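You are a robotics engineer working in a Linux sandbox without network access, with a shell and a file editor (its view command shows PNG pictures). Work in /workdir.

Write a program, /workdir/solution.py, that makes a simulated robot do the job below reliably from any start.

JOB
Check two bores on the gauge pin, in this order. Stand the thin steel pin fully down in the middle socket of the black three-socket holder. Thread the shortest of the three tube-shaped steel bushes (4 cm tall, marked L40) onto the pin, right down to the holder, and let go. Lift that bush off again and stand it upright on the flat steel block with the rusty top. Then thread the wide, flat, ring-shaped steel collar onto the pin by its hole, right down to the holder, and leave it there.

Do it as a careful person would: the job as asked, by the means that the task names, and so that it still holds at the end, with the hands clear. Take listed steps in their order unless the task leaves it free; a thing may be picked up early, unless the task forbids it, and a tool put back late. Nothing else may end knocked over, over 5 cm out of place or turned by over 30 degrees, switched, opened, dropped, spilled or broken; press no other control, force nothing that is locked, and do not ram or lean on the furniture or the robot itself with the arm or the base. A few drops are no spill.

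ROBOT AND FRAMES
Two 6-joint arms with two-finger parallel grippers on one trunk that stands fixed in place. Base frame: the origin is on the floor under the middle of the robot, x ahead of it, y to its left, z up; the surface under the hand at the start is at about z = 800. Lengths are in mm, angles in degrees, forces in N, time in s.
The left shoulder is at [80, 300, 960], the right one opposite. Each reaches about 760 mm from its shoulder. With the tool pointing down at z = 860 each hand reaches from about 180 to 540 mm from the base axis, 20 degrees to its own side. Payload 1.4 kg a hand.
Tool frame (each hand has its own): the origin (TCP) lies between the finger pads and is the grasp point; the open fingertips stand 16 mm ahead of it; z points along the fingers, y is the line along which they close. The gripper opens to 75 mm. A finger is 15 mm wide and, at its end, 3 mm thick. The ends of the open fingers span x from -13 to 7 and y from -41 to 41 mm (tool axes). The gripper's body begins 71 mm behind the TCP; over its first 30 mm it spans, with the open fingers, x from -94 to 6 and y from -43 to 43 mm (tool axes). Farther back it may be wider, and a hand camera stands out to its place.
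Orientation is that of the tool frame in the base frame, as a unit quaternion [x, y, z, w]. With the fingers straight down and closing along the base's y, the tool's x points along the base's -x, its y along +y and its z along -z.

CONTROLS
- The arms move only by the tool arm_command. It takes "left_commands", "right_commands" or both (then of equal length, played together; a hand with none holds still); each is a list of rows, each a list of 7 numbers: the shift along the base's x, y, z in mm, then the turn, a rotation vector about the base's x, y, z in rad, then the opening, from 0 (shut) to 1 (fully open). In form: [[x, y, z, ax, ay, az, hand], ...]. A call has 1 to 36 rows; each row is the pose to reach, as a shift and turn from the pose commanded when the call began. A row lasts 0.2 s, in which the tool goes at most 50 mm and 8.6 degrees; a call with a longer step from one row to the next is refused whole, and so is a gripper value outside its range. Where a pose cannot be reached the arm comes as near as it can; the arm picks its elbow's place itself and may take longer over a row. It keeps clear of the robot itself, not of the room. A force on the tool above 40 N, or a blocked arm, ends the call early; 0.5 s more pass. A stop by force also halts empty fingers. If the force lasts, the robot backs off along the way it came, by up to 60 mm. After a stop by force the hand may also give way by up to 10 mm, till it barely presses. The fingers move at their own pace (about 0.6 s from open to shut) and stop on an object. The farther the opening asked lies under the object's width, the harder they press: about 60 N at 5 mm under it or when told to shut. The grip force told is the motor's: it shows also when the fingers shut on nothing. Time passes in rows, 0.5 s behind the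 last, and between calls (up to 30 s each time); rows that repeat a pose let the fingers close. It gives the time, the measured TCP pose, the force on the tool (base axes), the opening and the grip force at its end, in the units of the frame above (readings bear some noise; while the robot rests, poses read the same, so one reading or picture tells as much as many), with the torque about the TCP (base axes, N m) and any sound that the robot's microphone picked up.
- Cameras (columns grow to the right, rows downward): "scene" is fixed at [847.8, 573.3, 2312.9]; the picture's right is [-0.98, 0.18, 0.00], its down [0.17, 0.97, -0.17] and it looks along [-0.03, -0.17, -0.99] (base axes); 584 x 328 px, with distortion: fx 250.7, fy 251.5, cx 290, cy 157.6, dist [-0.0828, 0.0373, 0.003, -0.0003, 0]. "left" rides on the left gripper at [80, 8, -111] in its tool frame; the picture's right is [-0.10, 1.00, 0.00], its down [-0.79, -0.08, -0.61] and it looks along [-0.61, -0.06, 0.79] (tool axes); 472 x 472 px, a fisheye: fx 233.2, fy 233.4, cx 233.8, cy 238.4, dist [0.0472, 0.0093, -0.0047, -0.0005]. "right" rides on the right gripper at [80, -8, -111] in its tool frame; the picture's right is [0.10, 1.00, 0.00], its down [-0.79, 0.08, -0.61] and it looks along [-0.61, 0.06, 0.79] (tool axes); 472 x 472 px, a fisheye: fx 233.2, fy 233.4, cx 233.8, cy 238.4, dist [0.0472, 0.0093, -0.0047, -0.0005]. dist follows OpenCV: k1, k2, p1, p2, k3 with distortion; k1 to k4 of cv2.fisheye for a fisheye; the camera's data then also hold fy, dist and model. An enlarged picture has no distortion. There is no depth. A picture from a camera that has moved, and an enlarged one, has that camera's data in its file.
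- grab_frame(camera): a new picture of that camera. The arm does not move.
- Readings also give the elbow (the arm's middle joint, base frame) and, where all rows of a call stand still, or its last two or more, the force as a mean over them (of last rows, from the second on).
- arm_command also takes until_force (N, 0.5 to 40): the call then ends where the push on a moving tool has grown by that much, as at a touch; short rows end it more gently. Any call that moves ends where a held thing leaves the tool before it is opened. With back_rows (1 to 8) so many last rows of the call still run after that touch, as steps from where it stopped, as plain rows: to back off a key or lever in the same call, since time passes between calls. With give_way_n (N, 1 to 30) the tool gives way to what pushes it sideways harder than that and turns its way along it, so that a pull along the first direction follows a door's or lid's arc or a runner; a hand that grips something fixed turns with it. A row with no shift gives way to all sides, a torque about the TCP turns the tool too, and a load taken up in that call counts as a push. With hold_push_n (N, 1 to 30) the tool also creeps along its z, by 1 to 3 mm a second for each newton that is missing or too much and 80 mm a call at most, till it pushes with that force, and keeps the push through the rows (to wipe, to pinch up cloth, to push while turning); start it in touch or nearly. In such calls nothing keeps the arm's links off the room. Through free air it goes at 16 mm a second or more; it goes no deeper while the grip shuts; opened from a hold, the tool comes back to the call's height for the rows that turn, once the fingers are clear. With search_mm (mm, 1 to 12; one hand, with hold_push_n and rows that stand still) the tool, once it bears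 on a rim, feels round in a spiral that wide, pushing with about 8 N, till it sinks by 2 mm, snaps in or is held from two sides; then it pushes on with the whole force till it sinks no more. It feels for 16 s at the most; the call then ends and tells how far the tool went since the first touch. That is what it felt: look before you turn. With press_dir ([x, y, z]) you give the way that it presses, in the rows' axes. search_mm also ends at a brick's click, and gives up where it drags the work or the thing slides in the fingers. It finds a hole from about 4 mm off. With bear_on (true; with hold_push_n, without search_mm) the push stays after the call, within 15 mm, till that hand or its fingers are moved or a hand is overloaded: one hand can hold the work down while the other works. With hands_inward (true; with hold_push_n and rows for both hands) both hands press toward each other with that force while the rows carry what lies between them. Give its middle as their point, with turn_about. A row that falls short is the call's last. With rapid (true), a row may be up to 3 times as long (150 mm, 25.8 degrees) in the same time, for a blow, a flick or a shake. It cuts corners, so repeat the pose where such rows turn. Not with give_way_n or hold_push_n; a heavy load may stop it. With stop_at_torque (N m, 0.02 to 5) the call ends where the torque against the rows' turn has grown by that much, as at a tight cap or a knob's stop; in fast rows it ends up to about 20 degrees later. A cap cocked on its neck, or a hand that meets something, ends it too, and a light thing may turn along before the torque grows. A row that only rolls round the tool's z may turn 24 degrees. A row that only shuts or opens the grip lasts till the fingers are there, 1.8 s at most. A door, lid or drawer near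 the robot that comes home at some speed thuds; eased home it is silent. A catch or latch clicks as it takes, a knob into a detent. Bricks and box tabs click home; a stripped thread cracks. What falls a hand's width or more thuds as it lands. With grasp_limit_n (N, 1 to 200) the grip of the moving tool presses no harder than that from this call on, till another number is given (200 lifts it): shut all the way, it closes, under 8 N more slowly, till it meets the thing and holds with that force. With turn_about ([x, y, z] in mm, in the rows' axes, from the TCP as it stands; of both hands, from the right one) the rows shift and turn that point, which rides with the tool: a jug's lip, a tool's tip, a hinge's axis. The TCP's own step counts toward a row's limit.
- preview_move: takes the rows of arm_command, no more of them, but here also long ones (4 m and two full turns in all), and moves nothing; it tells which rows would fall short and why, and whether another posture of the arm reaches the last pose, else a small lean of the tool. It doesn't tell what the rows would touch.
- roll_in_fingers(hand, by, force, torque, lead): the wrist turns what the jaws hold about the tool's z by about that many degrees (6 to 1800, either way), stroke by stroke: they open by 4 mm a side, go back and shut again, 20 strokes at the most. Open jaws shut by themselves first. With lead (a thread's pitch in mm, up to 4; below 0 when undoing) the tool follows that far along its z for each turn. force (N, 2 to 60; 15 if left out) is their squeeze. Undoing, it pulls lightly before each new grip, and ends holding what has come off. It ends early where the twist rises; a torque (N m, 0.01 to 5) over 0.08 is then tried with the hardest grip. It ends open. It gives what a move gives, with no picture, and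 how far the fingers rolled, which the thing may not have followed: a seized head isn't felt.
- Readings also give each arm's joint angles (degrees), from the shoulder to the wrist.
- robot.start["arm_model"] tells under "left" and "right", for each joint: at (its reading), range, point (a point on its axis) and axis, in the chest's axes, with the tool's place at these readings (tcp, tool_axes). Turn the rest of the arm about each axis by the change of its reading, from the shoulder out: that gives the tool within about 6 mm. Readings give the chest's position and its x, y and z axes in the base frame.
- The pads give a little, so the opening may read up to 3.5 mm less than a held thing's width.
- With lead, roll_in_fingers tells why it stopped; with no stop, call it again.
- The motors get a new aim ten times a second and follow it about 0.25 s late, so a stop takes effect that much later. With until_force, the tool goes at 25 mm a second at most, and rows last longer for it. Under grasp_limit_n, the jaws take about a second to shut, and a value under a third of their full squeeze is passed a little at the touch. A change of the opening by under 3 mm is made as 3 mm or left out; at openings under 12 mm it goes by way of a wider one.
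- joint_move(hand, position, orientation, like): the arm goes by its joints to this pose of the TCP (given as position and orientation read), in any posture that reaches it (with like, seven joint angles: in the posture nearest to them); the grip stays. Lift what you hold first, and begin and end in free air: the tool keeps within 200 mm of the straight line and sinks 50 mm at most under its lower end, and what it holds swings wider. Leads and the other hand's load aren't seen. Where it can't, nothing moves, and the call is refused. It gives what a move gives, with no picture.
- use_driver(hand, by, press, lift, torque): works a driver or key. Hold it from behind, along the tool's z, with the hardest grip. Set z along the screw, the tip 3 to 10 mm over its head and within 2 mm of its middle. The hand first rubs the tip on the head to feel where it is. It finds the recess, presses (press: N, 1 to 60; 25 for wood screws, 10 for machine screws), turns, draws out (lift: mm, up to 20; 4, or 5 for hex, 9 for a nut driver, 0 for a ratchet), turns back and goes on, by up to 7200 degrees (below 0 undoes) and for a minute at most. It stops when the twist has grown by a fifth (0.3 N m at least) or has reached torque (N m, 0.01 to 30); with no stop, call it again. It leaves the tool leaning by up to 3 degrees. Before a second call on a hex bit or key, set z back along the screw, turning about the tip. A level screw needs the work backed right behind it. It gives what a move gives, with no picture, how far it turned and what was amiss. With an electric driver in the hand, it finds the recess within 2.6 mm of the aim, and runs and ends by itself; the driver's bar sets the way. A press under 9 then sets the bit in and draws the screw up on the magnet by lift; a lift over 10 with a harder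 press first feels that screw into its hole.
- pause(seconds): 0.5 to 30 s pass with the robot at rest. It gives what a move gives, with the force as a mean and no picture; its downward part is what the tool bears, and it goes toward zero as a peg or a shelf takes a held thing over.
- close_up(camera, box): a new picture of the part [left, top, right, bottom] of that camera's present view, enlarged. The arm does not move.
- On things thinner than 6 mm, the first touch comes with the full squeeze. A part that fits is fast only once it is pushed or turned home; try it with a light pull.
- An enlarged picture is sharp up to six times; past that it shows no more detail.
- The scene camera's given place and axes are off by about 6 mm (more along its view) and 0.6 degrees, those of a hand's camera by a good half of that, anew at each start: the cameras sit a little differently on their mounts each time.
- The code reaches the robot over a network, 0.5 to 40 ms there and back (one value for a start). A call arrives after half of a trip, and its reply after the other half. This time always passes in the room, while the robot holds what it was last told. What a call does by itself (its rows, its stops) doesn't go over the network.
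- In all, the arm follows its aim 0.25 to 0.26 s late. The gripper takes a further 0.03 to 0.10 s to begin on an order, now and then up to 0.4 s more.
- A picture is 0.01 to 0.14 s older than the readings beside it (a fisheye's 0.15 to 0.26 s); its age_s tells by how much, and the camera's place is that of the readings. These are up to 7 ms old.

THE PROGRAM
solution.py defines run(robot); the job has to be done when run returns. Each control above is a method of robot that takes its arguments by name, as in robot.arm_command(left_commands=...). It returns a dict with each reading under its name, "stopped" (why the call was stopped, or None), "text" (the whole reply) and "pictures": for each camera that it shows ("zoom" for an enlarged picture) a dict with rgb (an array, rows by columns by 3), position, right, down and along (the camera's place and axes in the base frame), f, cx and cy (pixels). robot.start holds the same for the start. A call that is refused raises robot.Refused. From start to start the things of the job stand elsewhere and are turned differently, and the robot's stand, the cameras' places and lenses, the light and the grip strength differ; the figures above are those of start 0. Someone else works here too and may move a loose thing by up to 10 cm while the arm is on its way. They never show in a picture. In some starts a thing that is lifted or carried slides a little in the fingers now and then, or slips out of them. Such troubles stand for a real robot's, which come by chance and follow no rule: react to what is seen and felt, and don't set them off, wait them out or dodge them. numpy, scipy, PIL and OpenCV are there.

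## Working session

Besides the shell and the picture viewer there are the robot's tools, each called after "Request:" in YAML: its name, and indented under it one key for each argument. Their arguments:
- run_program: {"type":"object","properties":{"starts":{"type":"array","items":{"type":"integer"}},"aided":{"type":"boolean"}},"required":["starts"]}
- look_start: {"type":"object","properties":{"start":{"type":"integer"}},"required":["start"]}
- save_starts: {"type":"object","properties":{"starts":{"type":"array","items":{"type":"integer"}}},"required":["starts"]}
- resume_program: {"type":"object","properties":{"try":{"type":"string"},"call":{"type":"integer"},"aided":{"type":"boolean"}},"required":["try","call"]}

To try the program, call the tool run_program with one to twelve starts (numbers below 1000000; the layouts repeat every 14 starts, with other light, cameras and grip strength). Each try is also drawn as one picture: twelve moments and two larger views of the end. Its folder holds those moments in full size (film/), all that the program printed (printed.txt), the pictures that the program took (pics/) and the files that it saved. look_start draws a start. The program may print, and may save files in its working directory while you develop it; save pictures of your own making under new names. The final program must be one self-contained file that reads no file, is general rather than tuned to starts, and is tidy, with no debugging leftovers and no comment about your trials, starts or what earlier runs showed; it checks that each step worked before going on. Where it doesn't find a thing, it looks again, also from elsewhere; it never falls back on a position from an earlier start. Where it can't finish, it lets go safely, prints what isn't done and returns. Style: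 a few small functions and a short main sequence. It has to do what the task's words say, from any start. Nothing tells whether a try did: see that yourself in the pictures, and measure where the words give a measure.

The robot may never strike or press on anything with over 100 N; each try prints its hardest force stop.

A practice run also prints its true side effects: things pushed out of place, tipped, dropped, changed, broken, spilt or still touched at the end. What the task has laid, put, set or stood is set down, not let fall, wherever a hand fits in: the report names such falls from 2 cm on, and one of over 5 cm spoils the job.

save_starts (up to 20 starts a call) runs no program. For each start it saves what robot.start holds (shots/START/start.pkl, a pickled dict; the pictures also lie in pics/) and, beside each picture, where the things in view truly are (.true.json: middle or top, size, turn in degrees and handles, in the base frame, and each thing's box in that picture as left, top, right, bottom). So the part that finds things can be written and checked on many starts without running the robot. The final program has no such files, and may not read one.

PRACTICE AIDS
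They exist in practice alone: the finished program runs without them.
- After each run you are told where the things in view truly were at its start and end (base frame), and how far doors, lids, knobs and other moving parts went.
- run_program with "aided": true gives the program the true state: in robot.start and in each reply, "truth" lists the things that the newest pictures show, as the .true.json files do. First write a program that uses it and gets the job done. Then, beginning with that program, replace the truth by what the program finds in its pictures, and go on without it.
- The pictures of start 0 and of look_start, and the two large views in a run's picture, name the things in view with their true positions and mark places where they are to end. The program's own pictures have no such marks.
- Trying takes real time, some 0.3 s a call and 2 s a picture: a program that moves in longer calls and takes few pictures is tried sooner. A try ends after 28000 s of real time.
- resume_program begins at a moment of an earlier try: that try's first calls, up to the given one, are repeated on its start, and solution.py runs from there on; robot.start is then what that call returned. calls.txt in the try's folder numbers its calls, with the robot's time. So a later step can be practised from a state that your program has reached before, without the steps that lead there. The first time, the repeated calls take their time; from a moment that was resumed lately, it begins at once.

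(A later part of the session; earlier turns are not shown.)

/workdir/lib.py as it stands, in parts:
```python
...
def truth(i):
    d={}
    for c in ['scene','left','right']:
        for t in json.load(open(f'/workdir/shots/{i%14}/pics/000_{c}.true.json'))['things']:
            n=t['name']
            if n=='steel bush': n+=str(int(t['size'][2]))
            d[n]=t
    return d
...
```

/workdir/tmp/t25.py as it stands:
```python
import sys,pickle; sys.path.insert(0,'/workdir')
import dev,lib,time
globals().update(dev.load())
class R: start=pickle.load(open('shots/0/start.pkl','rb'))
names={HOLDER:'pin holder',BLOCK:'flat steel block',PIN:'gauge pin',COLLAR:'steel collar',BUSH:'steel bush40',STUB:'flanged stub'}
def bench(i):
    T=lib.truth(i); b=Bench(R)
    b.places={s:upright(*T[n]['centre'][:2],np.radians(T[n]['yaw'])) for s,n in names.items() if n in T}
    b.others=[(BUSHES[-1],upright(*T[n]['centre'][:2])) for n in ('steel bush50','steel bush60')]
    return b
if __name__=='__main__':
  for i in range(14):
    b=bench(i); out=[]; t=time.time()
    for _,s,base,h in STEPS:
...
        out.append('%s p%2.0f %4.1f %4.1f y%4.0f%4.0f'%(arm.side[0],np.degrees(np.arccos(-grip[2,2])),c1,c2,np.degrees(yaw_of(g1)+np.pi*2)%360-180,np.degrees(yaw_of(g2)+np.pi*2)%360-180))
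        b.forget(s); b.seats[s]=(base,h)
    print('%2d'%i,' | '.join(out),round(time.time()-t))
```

```bash
cd /workdir; cat src/d_steps.py; cat build.py dev.py tmp/wrapper.py tmp/wrapper_drop.py
```

```text
# ---------------------------------------------------------------- handling

def approach(bench, arm, shape, grip):
    """Bring the open fingers round a thing; returns the thing's pose for this grip."""
    arm.gap = gap_for(shape)
    arm.travel(bench.best_pose(arm, shape, bench.where(shape), grip)[1])
    bench.spot(arm, bench.seats[shape][0] if shape in bench.seats else shape)
    where = bench.where(shape)
    _, goal = bench.best_pose(arm, shape, where, grip)
    top = where[2, 3] + (shape.radius if lies(where) else shape.height)
    arm.reach(moved(goal, UP * (top + 28 - goal[2, 3])))
    bench.look(arm, shape)
    for _ in range(4):
        arm.reach(goal)
        bench.look(arm, shape)
        note("grasp error", arm.pose[:3, 3] - goal[:3, 3])
        if norm(arm.pose[:3, 3] - goal[:3, 3]) < 2.5:
            return goal @ grip
    raise Trouble(f"the fingers don't get round the {shape.name}")


def pick(bench, shape, target):
    """Take a thing with the arm and grip that suit its target; returns the arm."""
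    loose, expected = shape not in bench.seats, bench.where(shape)
    if lies(expected):
        target = bench.refuge = bench.rescue(shape, expected)
    cost, arm, grip = bench.plan(shape, expected, target)
    note("plan", shape.name, arm.side, cost, "pitch", pitch_of(grip), target[:3, 3].round(), lies(target))
    if cost > 100:
        raise Trouble(f"no hand gets at the {shape.name}")
    try:
        where = approach(bench, arm, shape, grip)
        if shape is BUSH and loose and not lies(where) and is_longer(arm, where):
            raise Trouble("this bush is one of the longer two")
        arm.held, arm.grip = shape, inv(arm.pose) @ where
        arm.jaws(0)
        note("width", arm.read("gripper_width"))
        if not arm.holds():
            raise Trouble(f"missed the {shape.name}")
    except Trouble:
        if shape in bench.places:
            bench.misses.append((shape, expected))
        raise
    finally:
        bench.forget(shape)
    if loose and not lies(where):
        bench.refuge = upright(*where[:2, 3])
        bench.vacant.append(bench.refuge)
    if shape is BUSH:
        bench.misses += [(BUSH, at) for _, at in bench.others] * 4
    start = arm.pose
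    for rise in () if loose else (4, 9, 15, 22, 30, 38):  # short steps keep the bore off the pin
        arm.follow(moved(start, UP * rise), step=5)
        note("rise", arm.pose[:3, 3] - start[:3, 3])
    arm.follow(arm.aloft(arm.pose), step=10)
    return arm


def is_longer(arm, where):
    """Whether the bush between the open fingers looks more like one of the longer two."""
    things = [(bush, moved(where, UP * (BUSH.height - bush.height))) for bush in BUSHES]
    view = arm.view(things, 5)
    qualities = [view.fit(bush, at, (1, 1))[0] for bush, at in things]
    note("lengths", np.array(qualities), view=view, fits=things[:1])
    return max(qualities) > qualities[0] + 0.01


def check_grip(arm):
    """Find the held thing in the fingers, where it may have slid."""
    view = arm.view([(arm.held, arm.load)], 20)
    quality, seen = view.find(arm.held, arm.load, (4, 6), 18)
    note("grip", quality, view=view, fits=[(arm.held, seen)], diff=(arm.load, seen))
    if quality < FOUND:
        raise Trouble(f"can't see the {arm.held.name} in the fingers")
    arm.grip = inv(arm.pose) @ seen


def lower(bench, arm, base, foot, entry, room):
    """Lower the held thing's foot to a point in short steps, steering by sight.

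    It passes the height of entry only within room mm of the middle.
    """
    for _ in range(30):
        bench.look(arm, base)
        height, aside, push = arm.load[2, 3], apart(arm.load, pose(foot)), arm.read("force")[2]
        note("lower", arm.load[:3, 3] - foot, np.degrees(arm.load[:2, 2]), arm.read("force"))
        if height - foot[2] < (5 if push > 6 else 2) and aside < room + 3:
            return
        if push > 12:
            break
        if height < entry - 2:
            goal = max(height - 12, foot[2] - 1)
        elif aside < room:
            goal = max(height - 10, min(entry + 2, height - 4), foot[2] - 1)
        else:
            goal = min(height, max(height - 10, (height + entry + 4) / 2))
        grip = leaned(arm.held, arm.grip, pose(foot))
        arm.follow(pose([*foot[:2], goal], righted(arm.pose @ grip)[:3, :3]) @ inv(grip), step=5)
    raise Trouble(f"the {arm.held.name} doesn't go down on the {base.name}")


def dip(bench, arm, mouth, inward):
    """Slide the leaning pin's low edge along the socket's mouth till it catches."""
    for _ in range(14):
        miss = mouth - arm.load[:3, 3]
        short, height = miss @ inward, -miss[2]
        note("dip", np.array([short, miss @ arm.pose[:3, 1], height]), arm.read("force"))
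        if short < 1.2 and height < -0.5:
            return
        if short < -0.8:
            break
        ahead = min(2, 4 - short) if height < 1.5 else -short
        shift = miss * [1, 1, 0] + ahead * inward - UP * (height + 1 if height > 1.2 else 0.7)
        arm.follow(moved(arm.pose, shift), step=2)
        bench.look(arm, HOLDER, load=False)
    raise Trouble("the pin doesn't catch in the socket")


def sink(bench, arm, mouth, floor):
    """Right the dipped pin about the socket's mouth and let it down."""
    for drop in (3, 4, 6, 6, 6, 5, 4, 3):
        left = arm.load[2, 3] - floor
        if left < 1:
            break
        righting = turn_between(arm.load, righted(arm.load))
        shares = np.linspace(0, 1, int(norm(righting) / 0.025) + 2)[1:]
        arm.follow(*(moved(swung(arm.pose, mouth, righting * share), -UP * min(drop, left + 1) * share)
                     for share in shares), step=2)
        bench.look(arm, HOLDER, load=False)
        note("sink", arm.load[:3, 3] - mouth, np.degrees(arm.load[:2, 2]), arm.read("force"))
    if arm.load[2, 3] > mouth[2] - 10:
        raise Trouble("the pin doesn't go down its socket")


def let_go(arm):
    gap, arm.held = gap_for(arm.held), None
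    arm.jaws(gap)
    arm.follow(arm.aloft(arm.pose), step=10)


def put(bench, arm, base, height):
    shape = arm.held
    check_grip(arm)
    above = moved(bench.where(base), UP * height)
    arm.travel(bench.best_pose(arm, shape, above, leaned(shape, arm.grip, above))[1])
    bench.spot(arm, base)
    check_grip(arm)
    seat = bench.where(base)[:3, 3] + UP * height
    if shape is PIN:
        mouth, inward = seat + UP * (base.height - height), np.cross(UP, arm.pose[:3, 1])
        lower(bench, arm, base, mouth - 4.5 * inward + 0.7 * UP, mouth[2], 2.5)
        dip(bench, arm, mouth, inward)
        sink(bench, arm, mouth, seat[2])
    elif base is HOLDER:
        lower(bench, arm, base, seat, bench.where(PIN)[2, 3] + PIN.height, (shape.bore - PIN.radius) / 2)
    else:
        lower(bench, arm, base, seat, seat[2], 4)
    arm.follow(moved(arm.pose, UP * max(-5, seat[2] - 2 - arm.load[2, 3])), step=2)
    bench.seats[shape] = base, height
    let_go(arm)
    check_seat(bench, arm, shape)


def check_seat(bench, arm, shape):
    """See that a thing stands fully down where it was put."""
    base, height = bench.seats[shape]
    shown = Tube(shape.name, shape.tone, shape.radius, shape.bore, shape.height + height - base.height)
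    for _ in range(3):
        view = arm.view([(base, bench.where(base)), (shape, bench.where(shape))], 20)
        top = view.find(base, bench.where(base), (6, 3), 20)[1] @ pose(UP * base.height)
        quality, seen = view.find(shown, top, (3, 0.5), 15)
        note("seat", shape.name, quality, view=view, fits=[(shown, seen)], diff=(top, seen))
        x, y, z = (inv(top) @ seen)[:3, 3]
        if quality > 0.5 and abs(z) < 5 and np.hypot(x, y) < max(0, shape.bore - PIN.radius) + 5:
            return
        arm.follow(moved(arm.pose, 15 * UP))
        arm.rest()
    if quality > 0.5 and z > 0:
        bench.seats[shape] = base, height + z
    raise Trouble(f"the {shape.name} doesn't stand right on the {base.name}")


def recover(arm):
    """Get clear of the things after trouble, keeping hold of what is still in the fingers."""
    arm.rest()
    if arm.held and not arm.holds():
        let_go(arm)
    else:
        arm.follow(arm.aloft(arm.pose), step=10)


def set_aside(bench, arm):
    """Leave the held thing on a free spot of the table, lowering it by feel."""
    shape, spot = arm.held, bench.refuge
    for look in (True, False):
        _, goal = bench.best_pose(arm, shape, spot, leaned(shape, arm.grip, spot))
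        arm.travel(goal)
        if look:
            check_grip(arm)
    arm.reach(moved(goal, 18 * UP))
    for _ in range(10):
        arm.follow(pose([*goal[:2, 3], arm.pose[2, 3] - 4], goal[:3, :3]), step=2)
        note("aside", arm.pose[:3, 3] - goal[:3, 3], np.degrees(arm.load[:2, 2]), arm.read("force"))
        if arm.read("force")[2] > 3.5:
            break
    bench.places[shape] = spot
    let_go(arm)


# ------------------------------------------------------------------ the job

def transfer(bench, shape, base, height):
    """Take a thing and stand it so high over a base's foot; False if it had to be set aside first."""
    arm = next((arm for arm in bench.arms if arm.held), None)
    if not arm or base not in bench.places:
        bench.survey(shape, base)
    arm = arm or pick(bench, shape, moved(bench.where(base), UP * height))
    if not -15 < pitch_of(arm.grip) < 52:
        set_aside(bench, arm)
        return False
    put(bench, arm, base, height)
    return True


def begin(bench):
    for arm in bench.arms:
        arm.park()
        arm.calibrate()
    return True


def finish(bench):
    for arm in bench.arms:
        if arm.held:
            set_aside(bench, arm)
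        arm.park()
    return True


def persist(bench, action, *arguments):
    """Try an action a few times, clearing up after trouble; tells whether it worked."""
    bench.before = None
    for attempt in range(8):
        try:
            for arm in bench.arms if attempt else ():
                recover(arm)
            if action(bench, *arguments):
                return True
        except (Trouble, bench.robot.Refused) as trouble:
            print(f"Trouble: {trouble}")
            note("TROUBLE", trouble)
    return False


STEPS = [("stand the pin in the middle socket", PIN, HOLDER, 6),
         ("thread the L40 bush onto the pin", BUSH, HOLDER, HOLDER.height),
         ("stand that bush on the block", BUSH, BLOCK, BLOCK.height),
         ("thread the collar onto the pin", COLLAR, HOLDER, HOLDER.height)]


def run(robot):
    bench, steps = Bench(robot), list(STEPS)
    persist(bench, begin)
    while steps and persist(bench, transfer, *steps[0][1:]):
        steps.pop(0)
    persist(bench, finish)
    print("Not done: " + "; ".join(step[0] for step in steps) if steps else "Done.")
"""concatenate src/ into a self-contained solution.py without the note() calls"""
import glob,ast
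src=''.join(open(f).read() for f in sorted(glob.glob('/workdir/src/[a-z]_*.py')))
lines=[l for l in src.split('\n') if not l.strip().startswith('note(')]
out='\n'.join(lines); ast.parse(out); assert 'note(' not in out
open('/workdir/solution.py','w').write(out); print(len(lines),'lines; longest',max(map(len,lines)))
"""development harness: loads src/*.py into one namespace with a note() logger"""
import sys,time,pickle,glob,numpy as np,cv2
np.set_printoptions(precision=2, suppress=True, linewidth=200)
NS={}; SHOTS=[]; STATE={'n':0,'clock':0}
def fmt(a): return '%.2f'%a if isinstance(a,(float,np.floating)) else str(a)
def note(*a,quiet=False,view=None,fits=(),diff=None,diffs=()):
    if quiet: return
    out=[fmt(x) for x in a]
    for w,s in list(diffs)+([diff] if diff else []):
        out.append('d%s r%s'%((s[:3,3]-w[:3,3]).round(1),np.degrees(NS['turn_between'](w,s)).round(1)))
    if view is not None:
        im=view.rgb.astype(np.uint8).copy()
        for sh,w in fits:
            for u,v in view.outline(sh,w)[1]:
                if abs(u)+abs(v)<1e4: cv2.circle(im,(int(u*8),int(v*8)),6,(0,255,0),-1,cv2.LINE_AA,3)
        cv2.putText(im,'%d %s'%(STATE['n'],' '.join(out[:3]))[:40],(4,14),0,.5,(255,255,0)); cv2.imwrite('v%03d.jpg'%STATE['n'],im[:,:,::-1])
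        SHOTS.append((STATE['n'],view.rgb.astype(np.uint8),view.camera,view.f,view.centre,[(sh.name,w) for sh,w in fits],[w for w,_ in list(diffs)+([diff] if diff else [])]))
    print('[%d %.0fs]'%(STATE['n'],STATE['clock']),*out,file=open('notes.txt','a'))
def load(extra=''):
    src=''.join(open(f).read() for f in sorted(glob.glob('/workdir/src/[a-z]_*.py')))+extra
    NS.clear(); NS['note']=note; exec(compile(src,'job','exec'),NS); return NS
class Rec:
    def __init__(s,robot):
        s.r=robot; s.start=robot.start; s.log=[('start',{},robot.start)]; s.Refused=robot.Refused; STATE['n']=0; SHOTS.clear()
    def __getattr__(s,n):
        f=getattr(s.r,n)
        def g(**k):
            t=time.time(); r=f(**k); STATE[n]=STATE.get(n,0)+time.time()-t; STATE['n']+=1; STATE['clock']=r.get('clock',STATE['clock'])
            s.log.append((n,k,{a:b for a,b in r.items() if a!='pictures' or k.get('camera')=='scene'})); return r
        return g
    def save(s):
        pickle.dump(s.log,open('log.pkl','wb')); pickle.dump(SHOTS,open('shots.pkl','wb'))
def shots(run): return {s[0]:s for s in pickle.load(open(glob.glob(f'/workdir/runs/{run}*/shots.pkl')[0],'rb'))}
def toview(s): return NS['View']({'rgb':s[1],'f':s[3],'cx':s[4][0],'cy':s[4][1]},s[2])
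def shape(name): return next(v for v in [*NS.values(),*NS['BUSHES']] if getattr(v,'name',None)==name)
def crop(v,fits,centre,half,k):
    u,w=v.project(np.array(centre)).astype(int); P=np.pad(v.rgb.astype(np.uint8),((half*2,)*2,(half*2,)*2,(0,0)))
    im=cv2.resize(P[w+half:w+3*half,u+half:u+3*half],None,fx=k,fy=k,interpolation=cv2.INTER_CUBIC)
    for sh,O in fits:
        for a,b in (v.outline(sh,O)[1]-[u-half,w-half]+.5)*k-.5: cv2.circle(im,(int(a*8),int(b*8)),8,(0,255,0),-1,cv2.LINE_AA,3)
    return im
import sys; sys.path.insert(0,'/workdir')
import dev,time
NS=dev.load()
def run(robot):
    R=dev.Rec(robot); t=time.time()
    try: NS['run'](R)
    finally: R.save(); print(round(time.time()-t),dev.STATE['n'])
import sys; sys.path.insert(0,'/workdir')
import dev,time,numpy as np
NS=dev.load()
real=NS['put']; todo=[]
def put(bench,arm,base,height):
    if arm.held in todo:
        todo.remove(arm.held)
        rng=np.random.default_rng(int(abs(arm.read('position')[0])*10))
        v=arm.pose[:3,1]*-0.35+np.cross(arm.pose[:3,1],[0,0,1])*rng.uniform(-.5,.5)
        if arm.held is NS['BUSH']: v=v/np.linalg.norm(v)*1.2
        arm.follow(NS['moved'](arm.pose,[0,0,-45 if arm.held is NS['PIN'] else -15],v)); arm.jaws(75); arm.rest()
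        raise NS['Trouble']('test drop')
    real(bench,arm,base,height)
NS['put']=put
def run(robot):
    todo[:]=[NS['PIN'],NS['BUSH']]; NS['STEPS'][2:]=[]
    R=dev.Rec(robot); t=time.time()
    try: NS['run'](R)
    finally: R.save(); print(round(time.time()-t),dev.STATE['n'])
```

```bash
cd /workdir; ls runs | tail -12; cat lib.py ed.py; cat tmp/t34.py; ls runs/024*/ | head -40
```

```text
020_start42
020_start43
020_start47
020_start48
021_start46
021_start49
022_start50
022_start51
023_start46
023_start47
024_start46
024_start51
import numpy as np, cv2, pickle, json
from scipy.spatial.transform import Rotation as Rot
np.set_printoptions(precision=2, suppress=True, linewidth=160)
def pose(R=np.eye(3), p=(0,0,0)):
    T=np.eye(4); T[:3,:3]=R; T[:3,3]=p; return T
def rot(v): return Rot.from_rotvec(v).as_matrix()
def rv(R): return Rot.from_matrix(R[:3,:3]).as_rotvec()
inv=np.linalg.inv
def tool(yaw,pitch):
    return rot([0,0,np.radians(yaw)])@rot([0,np.radians(180-pitch),0])
class Kin:
    def __init__(s,start,hand):
        m=start['arm_model'][hand]; k=[0,1,3,4,5,6]
        s.at=np.radians(m['at'])[k]; s.rng=np.radians(m['range'])[k]
        c=np.array(start['chest position'])
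        s.pt=np.array(m['point'])[k]+c; s.ax=np.array(m['axis'])[k]
        s.T=pose(Rot.from_matrix(np.array(m['tool_axes']).T).as_matrix(),np.array(m['tcp'])+c)
    def fk(s,q):
        T=np.eye(4); A=[];P=[]
        for a,p,d in zip(s.ax,s.pt,q-s.at):
            A.append(T[:3,:3]@a);P.append(T[:3,:3]@p+T[:3,3])
            R=cv2.Rodrigues(a*d)[0]; T=T@pose(R,p-R@p)
        return T@s.T,np.array(A),np.array(P)
    def ik(s,G,q=None):
        q=s.at.copy() if q is None else q.copy()
        for i in range(60):
            T,A,P=s.fk(q)
            e=np.r_[G[:3,3]-T[:3,3],200*cv2.Rodrigues(G[:3,:3]@T[:3,:3].T)[0].ravel()]
            if np.linalg.norm(e)<.3: break
            J=np.vstack([np.cross(A,T[:3,3]-P).T,200*A.T])
            d=np.linalg.solve(J.T@J+100*np.eye(6),J.T@e)
            q=np.clip(q+d*min(1,.4/abs(d).max()),*s.rng.T)
        return q,np.linalg.norm(e)
class Rec:
    def __init__(s,robot):
        s.r=robot; s.start=robot.start; s.log=[('start',{},robot.start)]; s.Refused=robot.Refused
    def __getattr__(s,n):
        f=getattr(s.r,n)
        def g(**k):
            r=f(**k); s.log.append((n,k,r)); return r
        return g
    def save(s):
        pickle.dump(s.log,open('log.pkl','wb'))
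class Arm:
    def __init__(s,robot,hand):
        s.r=robot; s.h=hand; s.last=robot.start; s.open=1.
    @property
    def T(s): return pose(Rot.from_quat(s.last[s.h+'_orientation']).as_matrix(),s.last[s.h+'_position'])
    def by(s,d,w=(0,0,0),step=40,hold=0,**k):
        d=np.array(d,float);w=np.array(w,float)
        n=max(1,int(np.ceil(max(np.linalg.norm(d)/step,np.linalg.norm(w)/.12))))
        rows=[[*(d*i/n),*(w*i/n),s.open] for i in range(1,n+1)]; rows+=[rows[-1]]*hold
        s.last=s.r.arm_command(**{s.h+'_commands':[[float(x) for x in r] for r in rows]},**k); return s.last
    def to(s,G,**k):
        T=s.T; return s.by(G[:3,3]-T[:3,3],rv(G[:3,:3]@T[:3,:3].T),**k)
    def zoom(s,u,v,w):
        return s.r.close_up(camera=s.h,box=[int(u-w),int(v-w),int(u+w),int(v+w)])['pictures']['zoom']
def load(run,n):
    import glob
    f=glob.glob(f'{run}/pics/{n:03d}_*.json')[0]
    p={k:(np.array(v) if isinstance(v,list) else v) for k,v in json.load(open(f)).items()}
    p['rgb']=cv2.imread(f[:-4]+'png')[:,:,::-1].copy(); return p
def sheet(ims,cols,name='tmp/a.png',scale=1):
    h=max(i.shape[0] for i in ims);w=max(i.shape[1] for i in ims)
    ims=[np.pad(i,((0,h-i.shape[0]),(0,w-i.shape[1]),(0,0))) for i in ims]
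    while len(ims)%cols: ims.append(ims[0]*0)
    o=np.vstack([np.hstack(ims[j:j+cols]) for j in range(0,len(ims),cols)])
    if scale!=1: o=cv2.resize(o,None,fx=scale,fy=scale,interpolation=cv2.INTER_AREA if scale<1 else cv2.INTER_CUBIC)
    cv2.imwrite(name,o[:,:,::-1])

def getlog(run):
    import glob
    return pickle.load(open(glob.glob(f'/workdir/runs/{run}*/log.pkl')[0] if not str(run).startswith('runs') else run+'/log.pkl','rb'))
def pic(log,n): return list(log[n][2]['pictures'].values())[0]
def truth(i):
    d={}
    for c in ['scene','left','right']:
        for t in json.load(open(f'/workdir/shots/{i%14}/pics/000_{c}.true.json'))['things']:
            n=t['name']
            if n=='steel bush': n+=str(int(t['size'][2]))
            d[n]=t
    return d
def camT(p): return pose(Rot.from_matrix(np.array([p['right'],p['down'],p['along']]).T).as_matrix(),p['position'])
def stitch(ps):
    f=ps[0]['f']
    lo=np.min([[-p['cx']/p['f'],-p['cy']/p['f']] for p in ps],0)*f
    hi=np.max([[(p['rgb'].shape[1]-p['cx'])/p['f'],(p['rgb'].shape[0]-p['cy'])/p['f']] for p in ps],0)*f
    W,H=(hi-lo).astype(int); out=np.zeros((H,W,3),np.uint8)
    for p in ps:
        k=f/p['f']
        M=np.array([[k,0,-lo[0]-k*p['cx']],[0,k,-lo[1]-k*p['cy']]])
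        cv2.warpAffine(p['rgb'],M,(int(W),int(H)),out,flags=cv2.INTER_LINEAR,borderMode=cv2.BORDER_TRANSPARENT)
    return dict(ps[0],rgb=out,f=f,cx=-lo[0],cy=-lo[1])
def edit(f,*pairs):
    s=open(f).read()
    for a,b in pairs:
        assert a in s,a
        s=s.replace(a,b)
    open(f,'w').write(s)
import sys; sys.path.insert(0,'/workdir'); sys.path.insert(0,'/workdir/tmp')
from t25 import *
import dev; dev.NS['note']=lambda *a,**k:None
rng=np.random.default_rng(0)
for i in range(int(sys.argv[1]),14,2):
  for (_,s,base,h) in STEPS[:2]:
    b=bench(i); out=[]
    b.vacant=[b.places[PIN]]+[b.places[BUSH]]*(s is BUSH)
    p=b.places[s][:2,3]
    if s is BUSH: b.forget(PIN); b.seats[PIN]=(HOLDER,6)
    for yaw in range(0,180,36):
        w=b.places[s]=lying(s,*p,np.radians(yaw))
        tg=b.rescue(s,w); c,arm,grip=b.plan(s,w,tg)
        out.append('%s%3.0f %4.0f %s'%(arm.side[0],pitch_of(grip),c,'L%3.0f'%min(b.plan(s,tg,v)[0] for v in b.vacant) if lies(tg) else '    '))
    print('%2d %-4s'%(i,s.name[:4]),p.round(),' |'.join(out),flush=True)
runs/024_start46/:
calls.txt
film
film.png
log.pkl
notes.txt
pics
printed.txt
shots.pkl
solution.py
v016.jpg
v019.jpg
v022.jpg
v027.jpg
v047.jpg
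v051.jpg
v055.jpg
v058.jpg
v077.jpg
v080.jpg
v085.jpg
v103.jpg
v106.jpg
v109.jpg
v123.jpg
v126.jpg
v140.jpg
v143.jpg
v157.jpg
v160.jpg
v174.jpg
v177.jpg
v181.jpg

runs/024_start51/:
calls.txt
film
film.png
log.pkl
notes.txt
```

View /workdir/start0/pics/000_left.png

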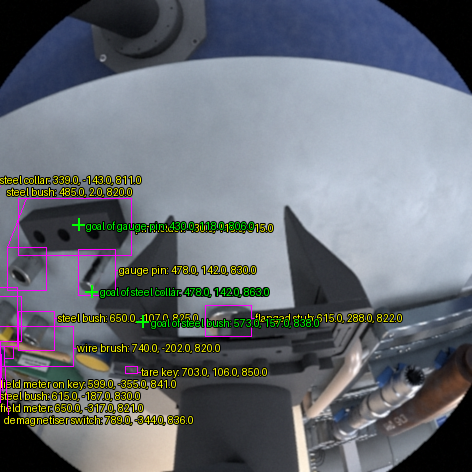

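```bash
cd /workdir; cut -c1-190 runs/024_start51/notes.txt | grep -v "fallen" | head -150
```

```text
[13 12s] survey {'holder': [417.0, 69.0], 'block': [562.0, 65.0], 'pin': [451.0, 155.0], 'bush L40': [512.0, -93.0], 'collar': [426.0, -206.0], "stub's flange": [600.0, 236.0]} [[635.0, -161
[13 12s] plan pin left 3.47 pitch 15.00 [417.  69. 806.] False
[16 26s] spot pin 0.89 d[-2.2  2.6 -3.6] r[-0.   2.6  7.8]
[21 31s] look [0.94] d[0.3 1.1 2. ] r[-0.2 -0.1  0. ]
[24 34s] look [0.93] d[-0.3 -0.2 -1.1] r[0.2 0.1 0. ]
[24 34s] grasp error [ 0.31 -0.59  1.56]
[25 35s] width 15.9
[29 42s] TROUBLE test drop
[42 55s] survey {'holder': [416.0, 67.0], 'block': [562.0, 64.0], 'bush L40': [512.0, -93.0], 'collar': [426.0, -206.0], 'pin': [342.0, 282.0, 'lying'], "stub's flange": [600.0, 236.0]} [[63
[42 55s] plan pin left 17.11 pitch -50.00 [451. 155. 800.] False
[45 70s] spot pin 0.72 d[ 0.4  0.5 -5.6] r[-10.   -5.4  -2.3]
[48 74s] look [0.92] d[-0.9 -0.4  1.2] r[-0.2  0.3  0.2]
[51 77s] look [0.89] d[-0.3  1.   0. ] r[-0.   0.1  0.2]
[51 77s] grasp error [-0.44 -1.69 -0.07]
[52 78s] width 15.8
[53 80s] TROUBLE the left arm was stopped: stopped in row 5 (left hand): the held thing left the tool; the commanded pose is now the measured one
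[65 92s] survey {'holder': [416.0, 67.0], 'block': [562.0, 65.0], 'bush L40': [512.0, -93.0], 'collar': [426.0, -205.0], 'pin': [334.0, 290.0, 'lying'], "stub's flange": [600.0, 236.0]} [[63
[65 92s] plan pin left 18.13 pitch -50.00 [451. 155. 800.] False
[68 106s] spot pin 0.71 d[ 2.  -8.8 -0.3] r[-7.  -3.8  0.8]
[73 113s] look [0.93] d[-0.6 -0.2  0.6] r[ 0.  -0.  -0.1]
[76 115s] look [0.9] d[-0.3 -0.1 -0.7] r[2.9 1.6 0. ]
[76 115s] grasp error [-0.01  0.6   0.16]
[77 116s] width 15.8
[79 123s] TROUBLE the left arm was stopped: stopped in row 18 (left hand): the held thing left the tool; the commanded pose is now the measured one
[91 134s] survey {'holder': [416.0, 67.0], 'block': [562.0, 64.0], 'bush L40': [512.0, -93.0], 'collar': [426.0, -206.0], 'pin': [431.0, 153.0, 'lying'], "stub's flange": [600.0, 236.0]} [[6
[91 134s] plan pin left 6.13 pitch -60.00 [446. 126. 808.] True
[94 156s] spot pin 0.47 d[ 4.7  1.2 -0.2] r[-4.9  4.4  5.6]
[99 162s] lost pin 0.30 d[ 0.4 -0.8  0.1] r[-0.2  0.9  1.2]
[99 162s] TROUBLE lost sight of the pin
[110 174s] survey {'holder': [416.0, 67.0], 'block': [562.0, 65.0], 'bush L40': [512.0, -93.0], 'collar': [426.0, -206.0], "stub's flange": [600.0, 236.0], 'pin': [431.0, 153.0, 'lying']} [[
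[110 174s] plan pin left 7.57 pitch -60.00 [456. 126. 808.] True
[113 199s] spot pin 0.61 d[ 4.6  3.1 -9.6] r[ 0.7 -2.8 -0.2]
[118 204s] look [0.57] d[-4.4  0.2  6.4] r[-0.3  1.2  0.9]
[123 209s] look [0.69] d[-6.  -0.1  2.7] r[-0.3  1.1  0.7]
[123 209s] grasp error [ 8.81 -1.4   4.18]
[128 213s] look [0.68] d[-1.7  0.4 -0.2] r[ 0.  -0.2  0.1]
[128 213s] grasp error [ 9.62 -1.42  3.56]
[133 217s] look [0.75] d[-4.6 -0.8 -0. ] r[ 0.4 -1.5 -1. ]
[133 217s] grasp error [10.88 -0.53  1.66]
[138 221s] look [0.91] d[-3.7  0.1 -1. ] r[ 0.4 -1.8 -0.2]
[138 221s] grasp error [11.01 -0.69 -0.39]
[138 221s] TROUBLE the fingers don't get round the pin
[149 233s] survey {'holder': [396.0, 65.0], 'block': [562.0, 65.0], 'bush L40': [512.0, -93.0], 'collar': [426.0, -206.0], 'pin': [430.0, 193.0, 'lying'], "stub's flange": [600.0, 236.0]} [[
[149 233s] plan pin left 12.01 pitch -50.00 [451. 155. 800.] False
[152 250s] spot pin 0.50 d[ 3.6 -9.7  1.4] r[ 4.9 -0.2 -8.3]
[157 256s] look [0.83] d[-2.6 -0.1  1.4] r[ 0.  -0.1  2.5]
[160 258s] look [0.88] d[ 0.1 -1.7 -0.4] r[ 0.1 -0.2  0. ]
[160 258s] grasp error [-0.22  2.44  0.11]
[161 259s] width 15.8
[166 270s] grip 0.85 d[  0.1 -14.9   1. ] r[-13.6  -3.2  -6.8]
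[174 287s] aside [ 1.42 -1.32 16.83] [-0.22  0.09] [-0.3 -0.2 -0.8]
[175 288s] aside [-0.08 -0.62 13.33] [-0.18  0.24] [-1.  -0.5 -0.3]
[176 290s] aside [ 0.82 -0.62 10.93] [-0.45  0.43] [-0.6 -0.4  1.1]
[177 291s] aside [-0.48  0.98  4.63] [0.07 0.02] [-0.5 -0.4 -0.3]
[178 292s] aside [-0.68  0.68  3.23] [0.07 0.02] [-0.8 -0.5  3.2]
[179 294s] aside [0.22 0.88 3.23] [-0.19 -0.26] [-1.6  1.2  1.9]
[180 295s] aside [1.12 0.88 3.03] [-0.55 -0.8 ] [-2.7  2.9  3.2]
[181 296s] aside [2.32 1.28 2.73] [-0.32 -1.13] [ 1.8 -3.4  4.8]
[196 315s] survey {'holder': [396.0, 65.0], 'block': [562.0, 65.0], 'bush L40': [512.0, -93.0], 'pin': [437.0, 129.0], 'collar': [426.0, -206.0], "stub's flange": [600.0, 236.0]} [[635.0, -1
[196 315s] plan pin left 2.42 pitch 15.00 [396.  65. 806.] False
[199 332s] spot pin 0.82 d[ 6.6 11.9  4.4] r[-0.2 -0.1 -6.7]
[204 337s] look [0.87] d[0.5 1.1 0.4] r[-0.2  0.  -0. ]
[209 342s] look [0.85] d[ 0.1 -1.7 -0.8] r[-0.  0.  0.]
[209 342s] grasp error [0.18 2.21 0.17]
[210 343s] width 15.9
[212 346s] grip 0.74 d[ 0.3  2.1 -1.4] r[-0.1 -0.   0. ]
[215 349s] spot holder 0.94 d[ 0.6  2.9 -0.8] r[0.5 0.6 1.2]
[216 349s] grip 0.78 d[-0.1  0.1  0.2] r[-0.  -0.1 -0. ]
[217 349s] look [0.94 0.77] d[ 0.1 -0.   0.1] r[-0. -0.  0.] d[ 0.2 -0.1 -0.2] r[ 0.1 -0.   0. ]
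[217 349s] lower [-2.81  2.87 73.37] [-8.77  5.29] [ 4.1 -2.4  0.2]
[219 352s] look [0.93 0.77] d[ 0.7  0.7 -0.4] r[0.1 0.  0.1] d[ 0.1 -0.1 -0.2] r[0.1 0.1 0. ]
[219 352s] lower [ 0.04 -1.95 69.76] [-9.2   6.26] [0.2 0.1 1.2]
[221 354s] look [0.93 0.78] d[ 0.1  0.7 -0.1] r[-0.1  0.1  0.2] d[-0.1  0.1  0.1] r[-0. -0. -0.]
[221 354s] lower [-2.2  -0.78 60.83] [-8.2   5.88] [-1.1  0.1  0.6]
[223 355s] look [0.93 0.78] d[ 0.2 -0.5  0.1] r[-0.1 -0.1 -0. ] d[-0.   0.  -0.1] r[ 0.2  0.1 -0.9]
[223 355s] lower [ 1.45  0.18 51.1 ] [-8.    5.84] [-0.4 -0.6  0.7]
[225 357s] look [0.92 0.72] d[-0.4 -0.9  0.2] r[-0.1 -0.  -0.2] d[ 0.1 -0.1  0.1] r[-0.2 -0.2 -0. ]
[225 357s] lower [ 0.72  0.7  41.52] [-8.19  5.92] [-0.2  0.1  0.1]
[227 359s] look [0.91 0.69] d[-0.4  0.2 -0.5] r[-0.1 -0.   0.2] d[-0.1 -0.  -0.1] r[ 0.2  0.1 -0.7]
[227 359s] lower [-0.84  1.56 30.91] [-7.33  5.48] [ 0.6 -0.6  1.3]
[229 360s] look [0.91 0.71] d[-0.3 -0.4  0.2] r[ 0.1 -0.1 -0.2] d[-0.1  0.1  0.1] r[-0. -0. -0.]
[229 360s] lower [ 1.05  0.29 20.7 ] [-8.02  5.95] [-0.6 -0.5  1.2]
[231 362s] look [0.89 0.7 ] d[-0.6 -0.8  0.4] r[-0.1 -0.  -0.1] d[ 0.1 -0.  -0.1] r[-0.2  0.2  1.7]
[231 362s] lower [-0.06  1.1  10.87] [-7.9   5.74] [0.7 0.3 1. ]
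[233 363s] look [0.86 0.69] d[-0.1 -0.5 -0.3] r[-0.1  0.  -0.2] d[-0.1  0.   0.2] r[-0.2 -0.1 -0. ]
[233 363s] lower [0.69 0.33 1.73] [-7.99  5.87] [0.7 0.1 0.9]
[233 363s] dip [ 4.86 -0.7   2.43] [0.7 0.1 0.9]
[235 365s] look [0.84] d[ 0.   0.2 -0.1] r[-0. -0. -0.]
[235 365s] dip [ 4.77 -0.33  0.35] [1.7 0.1 2.7]
[237 366s] look [0.84] d[ 0.   0.2 -0.1] r[0.  0.1 0. ]
[237 366s] dip [ 4.89 -0.19  0.32] [ 3.  -1.8  3.5]
[239 368s] look [0.84] d[-0.1 -0.2 -0.1] r[-0.  -0.  -0.1]
[239 368s] dip [ 4.95 -0.01  0.32] [ 2.3 -1.1  2.4]
[241 370s] look [0.83] d[0.3 0.1 0. ] r[-0.  -0.1  0.1]
[241 370s] dip [4.87 0.1  0.36] [ 4.5 -1.9  1.9]
[243 371s] look [0.82] d[-0.   0.2 -0.2] r[ 0.1  0.1 -0. ]
[243 371s] dip [4.48 0.32 0.29] [ 4.1 -1.9  1.6]
[245 373s] look [0.8] d[-2.8  1.9  0.1] r[ 0.  -0.1  0.3]
[245 373s] dip [ 0.64  0.21 -3.31] [ 5.3 -2.1  0.5]
[247 375s] look [0.79] d[-7.7  5.   2.2] r[0.4 0.5 1.1]
[247 375s] sink [ -0.28  -0.12 -12.21] [0.52 0.02] [-3.9  3.2 -1.5]
[249 377s] look [0.79] d[-0.1 -0.1  0.1] r[-0.  -0.   0.1]
[249 377s] sink [ -0.27  -0.12 -14.37] [ 0.56 -0.25] [-1.4  1.3  1. ]
[251 379s] look [0.79] d[ 0.1 -0.2  0.1] r[-0.1 -0.1 -0.2]
[251 379s] sink [ -0.19  -0.11 -20.99] [ 0.17 -0.21] [ 1.7 -0.3  0.9]
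[253 380s] look [0.79] d[-0.6 -0.3 -0.2] r[-0.   0.1  0.1]
[253 380s] sink [ -0.19  -0.3  -23.8 ] [ 0.05 -0.03] [1.  0.1 0.7]
[257 385s] seat pin 0.79 d[-1.1  0.6  0.7] r[ 0.4 -0.1  0. ]
[264 392s] survey {'holder': [387.0, 72.0], 'block': [562.0, 65.0], 'bush L40': [512.0, -93.0], 'collar': [426.0, -206.0], "stub's flange": [600.0, 236.0]} [[635.0, -160.0], [598.0, -249.0],
[264 392s] plan bush L40 right 2.49 pitch 25.00 [387.  72. 830.] False
[267 406s] spot bush L40 0.65 d[ 3.3 11.7  1.4] r[0.8 0.1 2.7]
[270 409s] look [0.9] d[-0.9  0.4  0.2] r[ 0.3 -0.2 -0. ]
[275 414s] look [0.92] d[-0.2  0.8  0.9] r[ 0.  -0.   3.3]
[275 414s] grasp error [-1.36 -1.04 -5.14]
[278 416s] look [0.92] d[-0.  -0.1  0.2] r[ 0.1  0.  -0.4]
[278 416s] grasp error [ 0.34  0.28 -0.82]
[279 416s] lengths [0.92 0.77 0.76]
[280 417s] width 39.0
[284 425s] TROUBLE test drop
[296 439s] survey {'holder': [387.0, 71.0], 'block': [562.0, 65.0], 'bush L40': [468.0, -177.0, 'lying'], 'collar': [424.0, -209.0], "stub's flange": [600.0, 236.0]} [[635.0, -160.0], [598.0
[296 439s] plan bush L40 left 180.14 pitch -45.00 [451. 155. 800.] False
[296 439s] TROUBLE no hand gets at the bush L40
[308 470s] survey {'holder': [387.0, 72.0], 'block': [562.0, 65.0], 'bush L40': [468.0, -177.0, 'lying'], 'collar': [424.0, -209.0], "stub's flange": [600.0, 236.0]} [[635.0, -160.0], [598.0
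[308 470s] plan bush L40 left 180.14 pitch -45.00 [451. 155. 800.] False
[308 470s] TROUBLE no hand gets at the bush L40
[320 507s] survey {'holder': [387.0, 71.0], 'block': [562.0, 65.0], 'bush L40': [468.0, -177.0, 'lying'], 'collar': [424.0, -209.0], "stub's flange": [600.0, 236.0]} [[635.0, -161.0], [598.0
[320 507s] plan bush L40 left 180.14 pitch -45.00 [451. 155. 800.] False
[320 507s] TROUBLE no hand gets at the bush L40
[331 540s] survey {'holder': [387.0, 72.0], 'block': [562.0, 65.0], 'bush L40': [468.0, -177.0, 'lying'], 'collar': [424.0, -209.0], "stub's flange": [600.0, 236.0]} [[635.0, -161.0], [598.0
[331 540s] plan bush L40 left 180.14 pitch -45.00 [451. 155. 800.] False
[331 540s] TROUBLE no hand gets at the bush L40
[343 577s] survey {'holder': [387.0, 72.0], 'block': [562.0, 65.0], 'bush L40': [468.0, -177.0, 'lying'], 'collar': [424.0, -209.0], "stub's flange": [600.0, 236.0]} [[635.0, -161.0], [598.0
[343 577s] plan bush L40 left 180.14 pitch -45.00 [451. 155. 800.] False
[343 577s] TROUBLE no hand gets at the bush L40
[354 608s] survey {'holder': [387.0, 71.0], 'block': [562.0, 65.0], 'bush L40': [468.0, -177.0, 'lying'], 'collar': [424.0, -209.0], "stub's flange": [600.0, 236.0]} [[635.0, -160.0], [598.0
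[354 608s] plan bush L40 left 180.14 pitch -45.00 [451. 155. 800.] False
[354 608s] TROUBLE no hand gets at the bush L40
[365 639s] survey {'holder': [387.0, 72.0], 'block': [562.0, 65.0], 'bush L40': [468.0, -177.0, 'lying'], 'collar': [424.0, -209.0], "stub's flange": [600.0, 236.0]} [[635.0, -160.0], [598.0
[365 639s] plan bush L40 left 180.14 pitch -45.00 [451. 155. 800.] False
[365 639s] TROUBLE no hand gets at the bush L40
```

```bash
cd /workdir; cat tmp/t25.py; python - <<'E'
import sys; sys.path.insert(0,'.')
from lib import *
for i in range(14):
    t=truth(i); print(i,{k[:14]:[round(x) for x in v.get('middle',v.get('top'))[:2]] for k,v in t.items() if any(w in k for w in ['pin','bush40','collar','holder','block','socket'])})
print(list(truth(0).keys()))
E
```

```text
import sys,pickle; sys.path.insert(0,'/workdir')
import dev,lib,time
globals().update(dev.load())
class R: start=pickle.load(open('shots/0/start.pkl','rb'))
names={HOLDER:'pin holder',BLOCK:'flat steel block',PIN:'gauge pin',COLLAR:'steel collar',BUSH:'steel bush40',STUB:'flanged stub'}
def bench(i):
    T=lib.truth(i); b=Bench(R)
    b.places={s:upright(*T[n]['centre'][:2],np.radians(T[n]['yaw'])) for s,n in names.items() if n in T}
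    b.others=[(BUSHES[-1],upright(*T[n]['centre'][:2])) for n in ('steel bush50','steel bush60')]
    return b
if __name__=='__main__':
  for i in range(14):
    b=bench(i); out=[]; t=time.time()
    for _,s,base,h in STEPS:
        tg=moved(b.where(base),UP*h); _,arm,grip=b.plan(s,b.where(s),tg)
        c1,g1=b.best_pose(arm,s,b.where(s),grip); c2,g2=b.best_pose(arm,s,tg,leaned(s,grip,tg))
        out.append('%s p%2.0f %4.1f %4.1f y%4.0f%4.0f'%(arm.side[0],np.degrees(np.arccos(-grip[2,2])),c1,c2,np.degrees(yaw_of(g1)+np.pi*2)%360-180,np.degrees(yaw_of(g2)+np.pi*2)%360-180))
        b.forget(s); b.seats[s]=(base,h)
    print('%2d'%i,' | '.join(out),round(time.time()-t))Traceback (most recent call last):
  File "<stdin>", line 4, in <module>
TypeError: 'NoneType' object is not subscriptable
```

```bash
cd /workdir; cp tmp/wrapper.py solution.py; rm -rf tmp/src_v3; cp -r src tmp/src_v3; nproc; free -g | head -2
```

```text
2
               total        used        free      shared  buff/cache   available
Mem:               3           0           3           0           0           3
```

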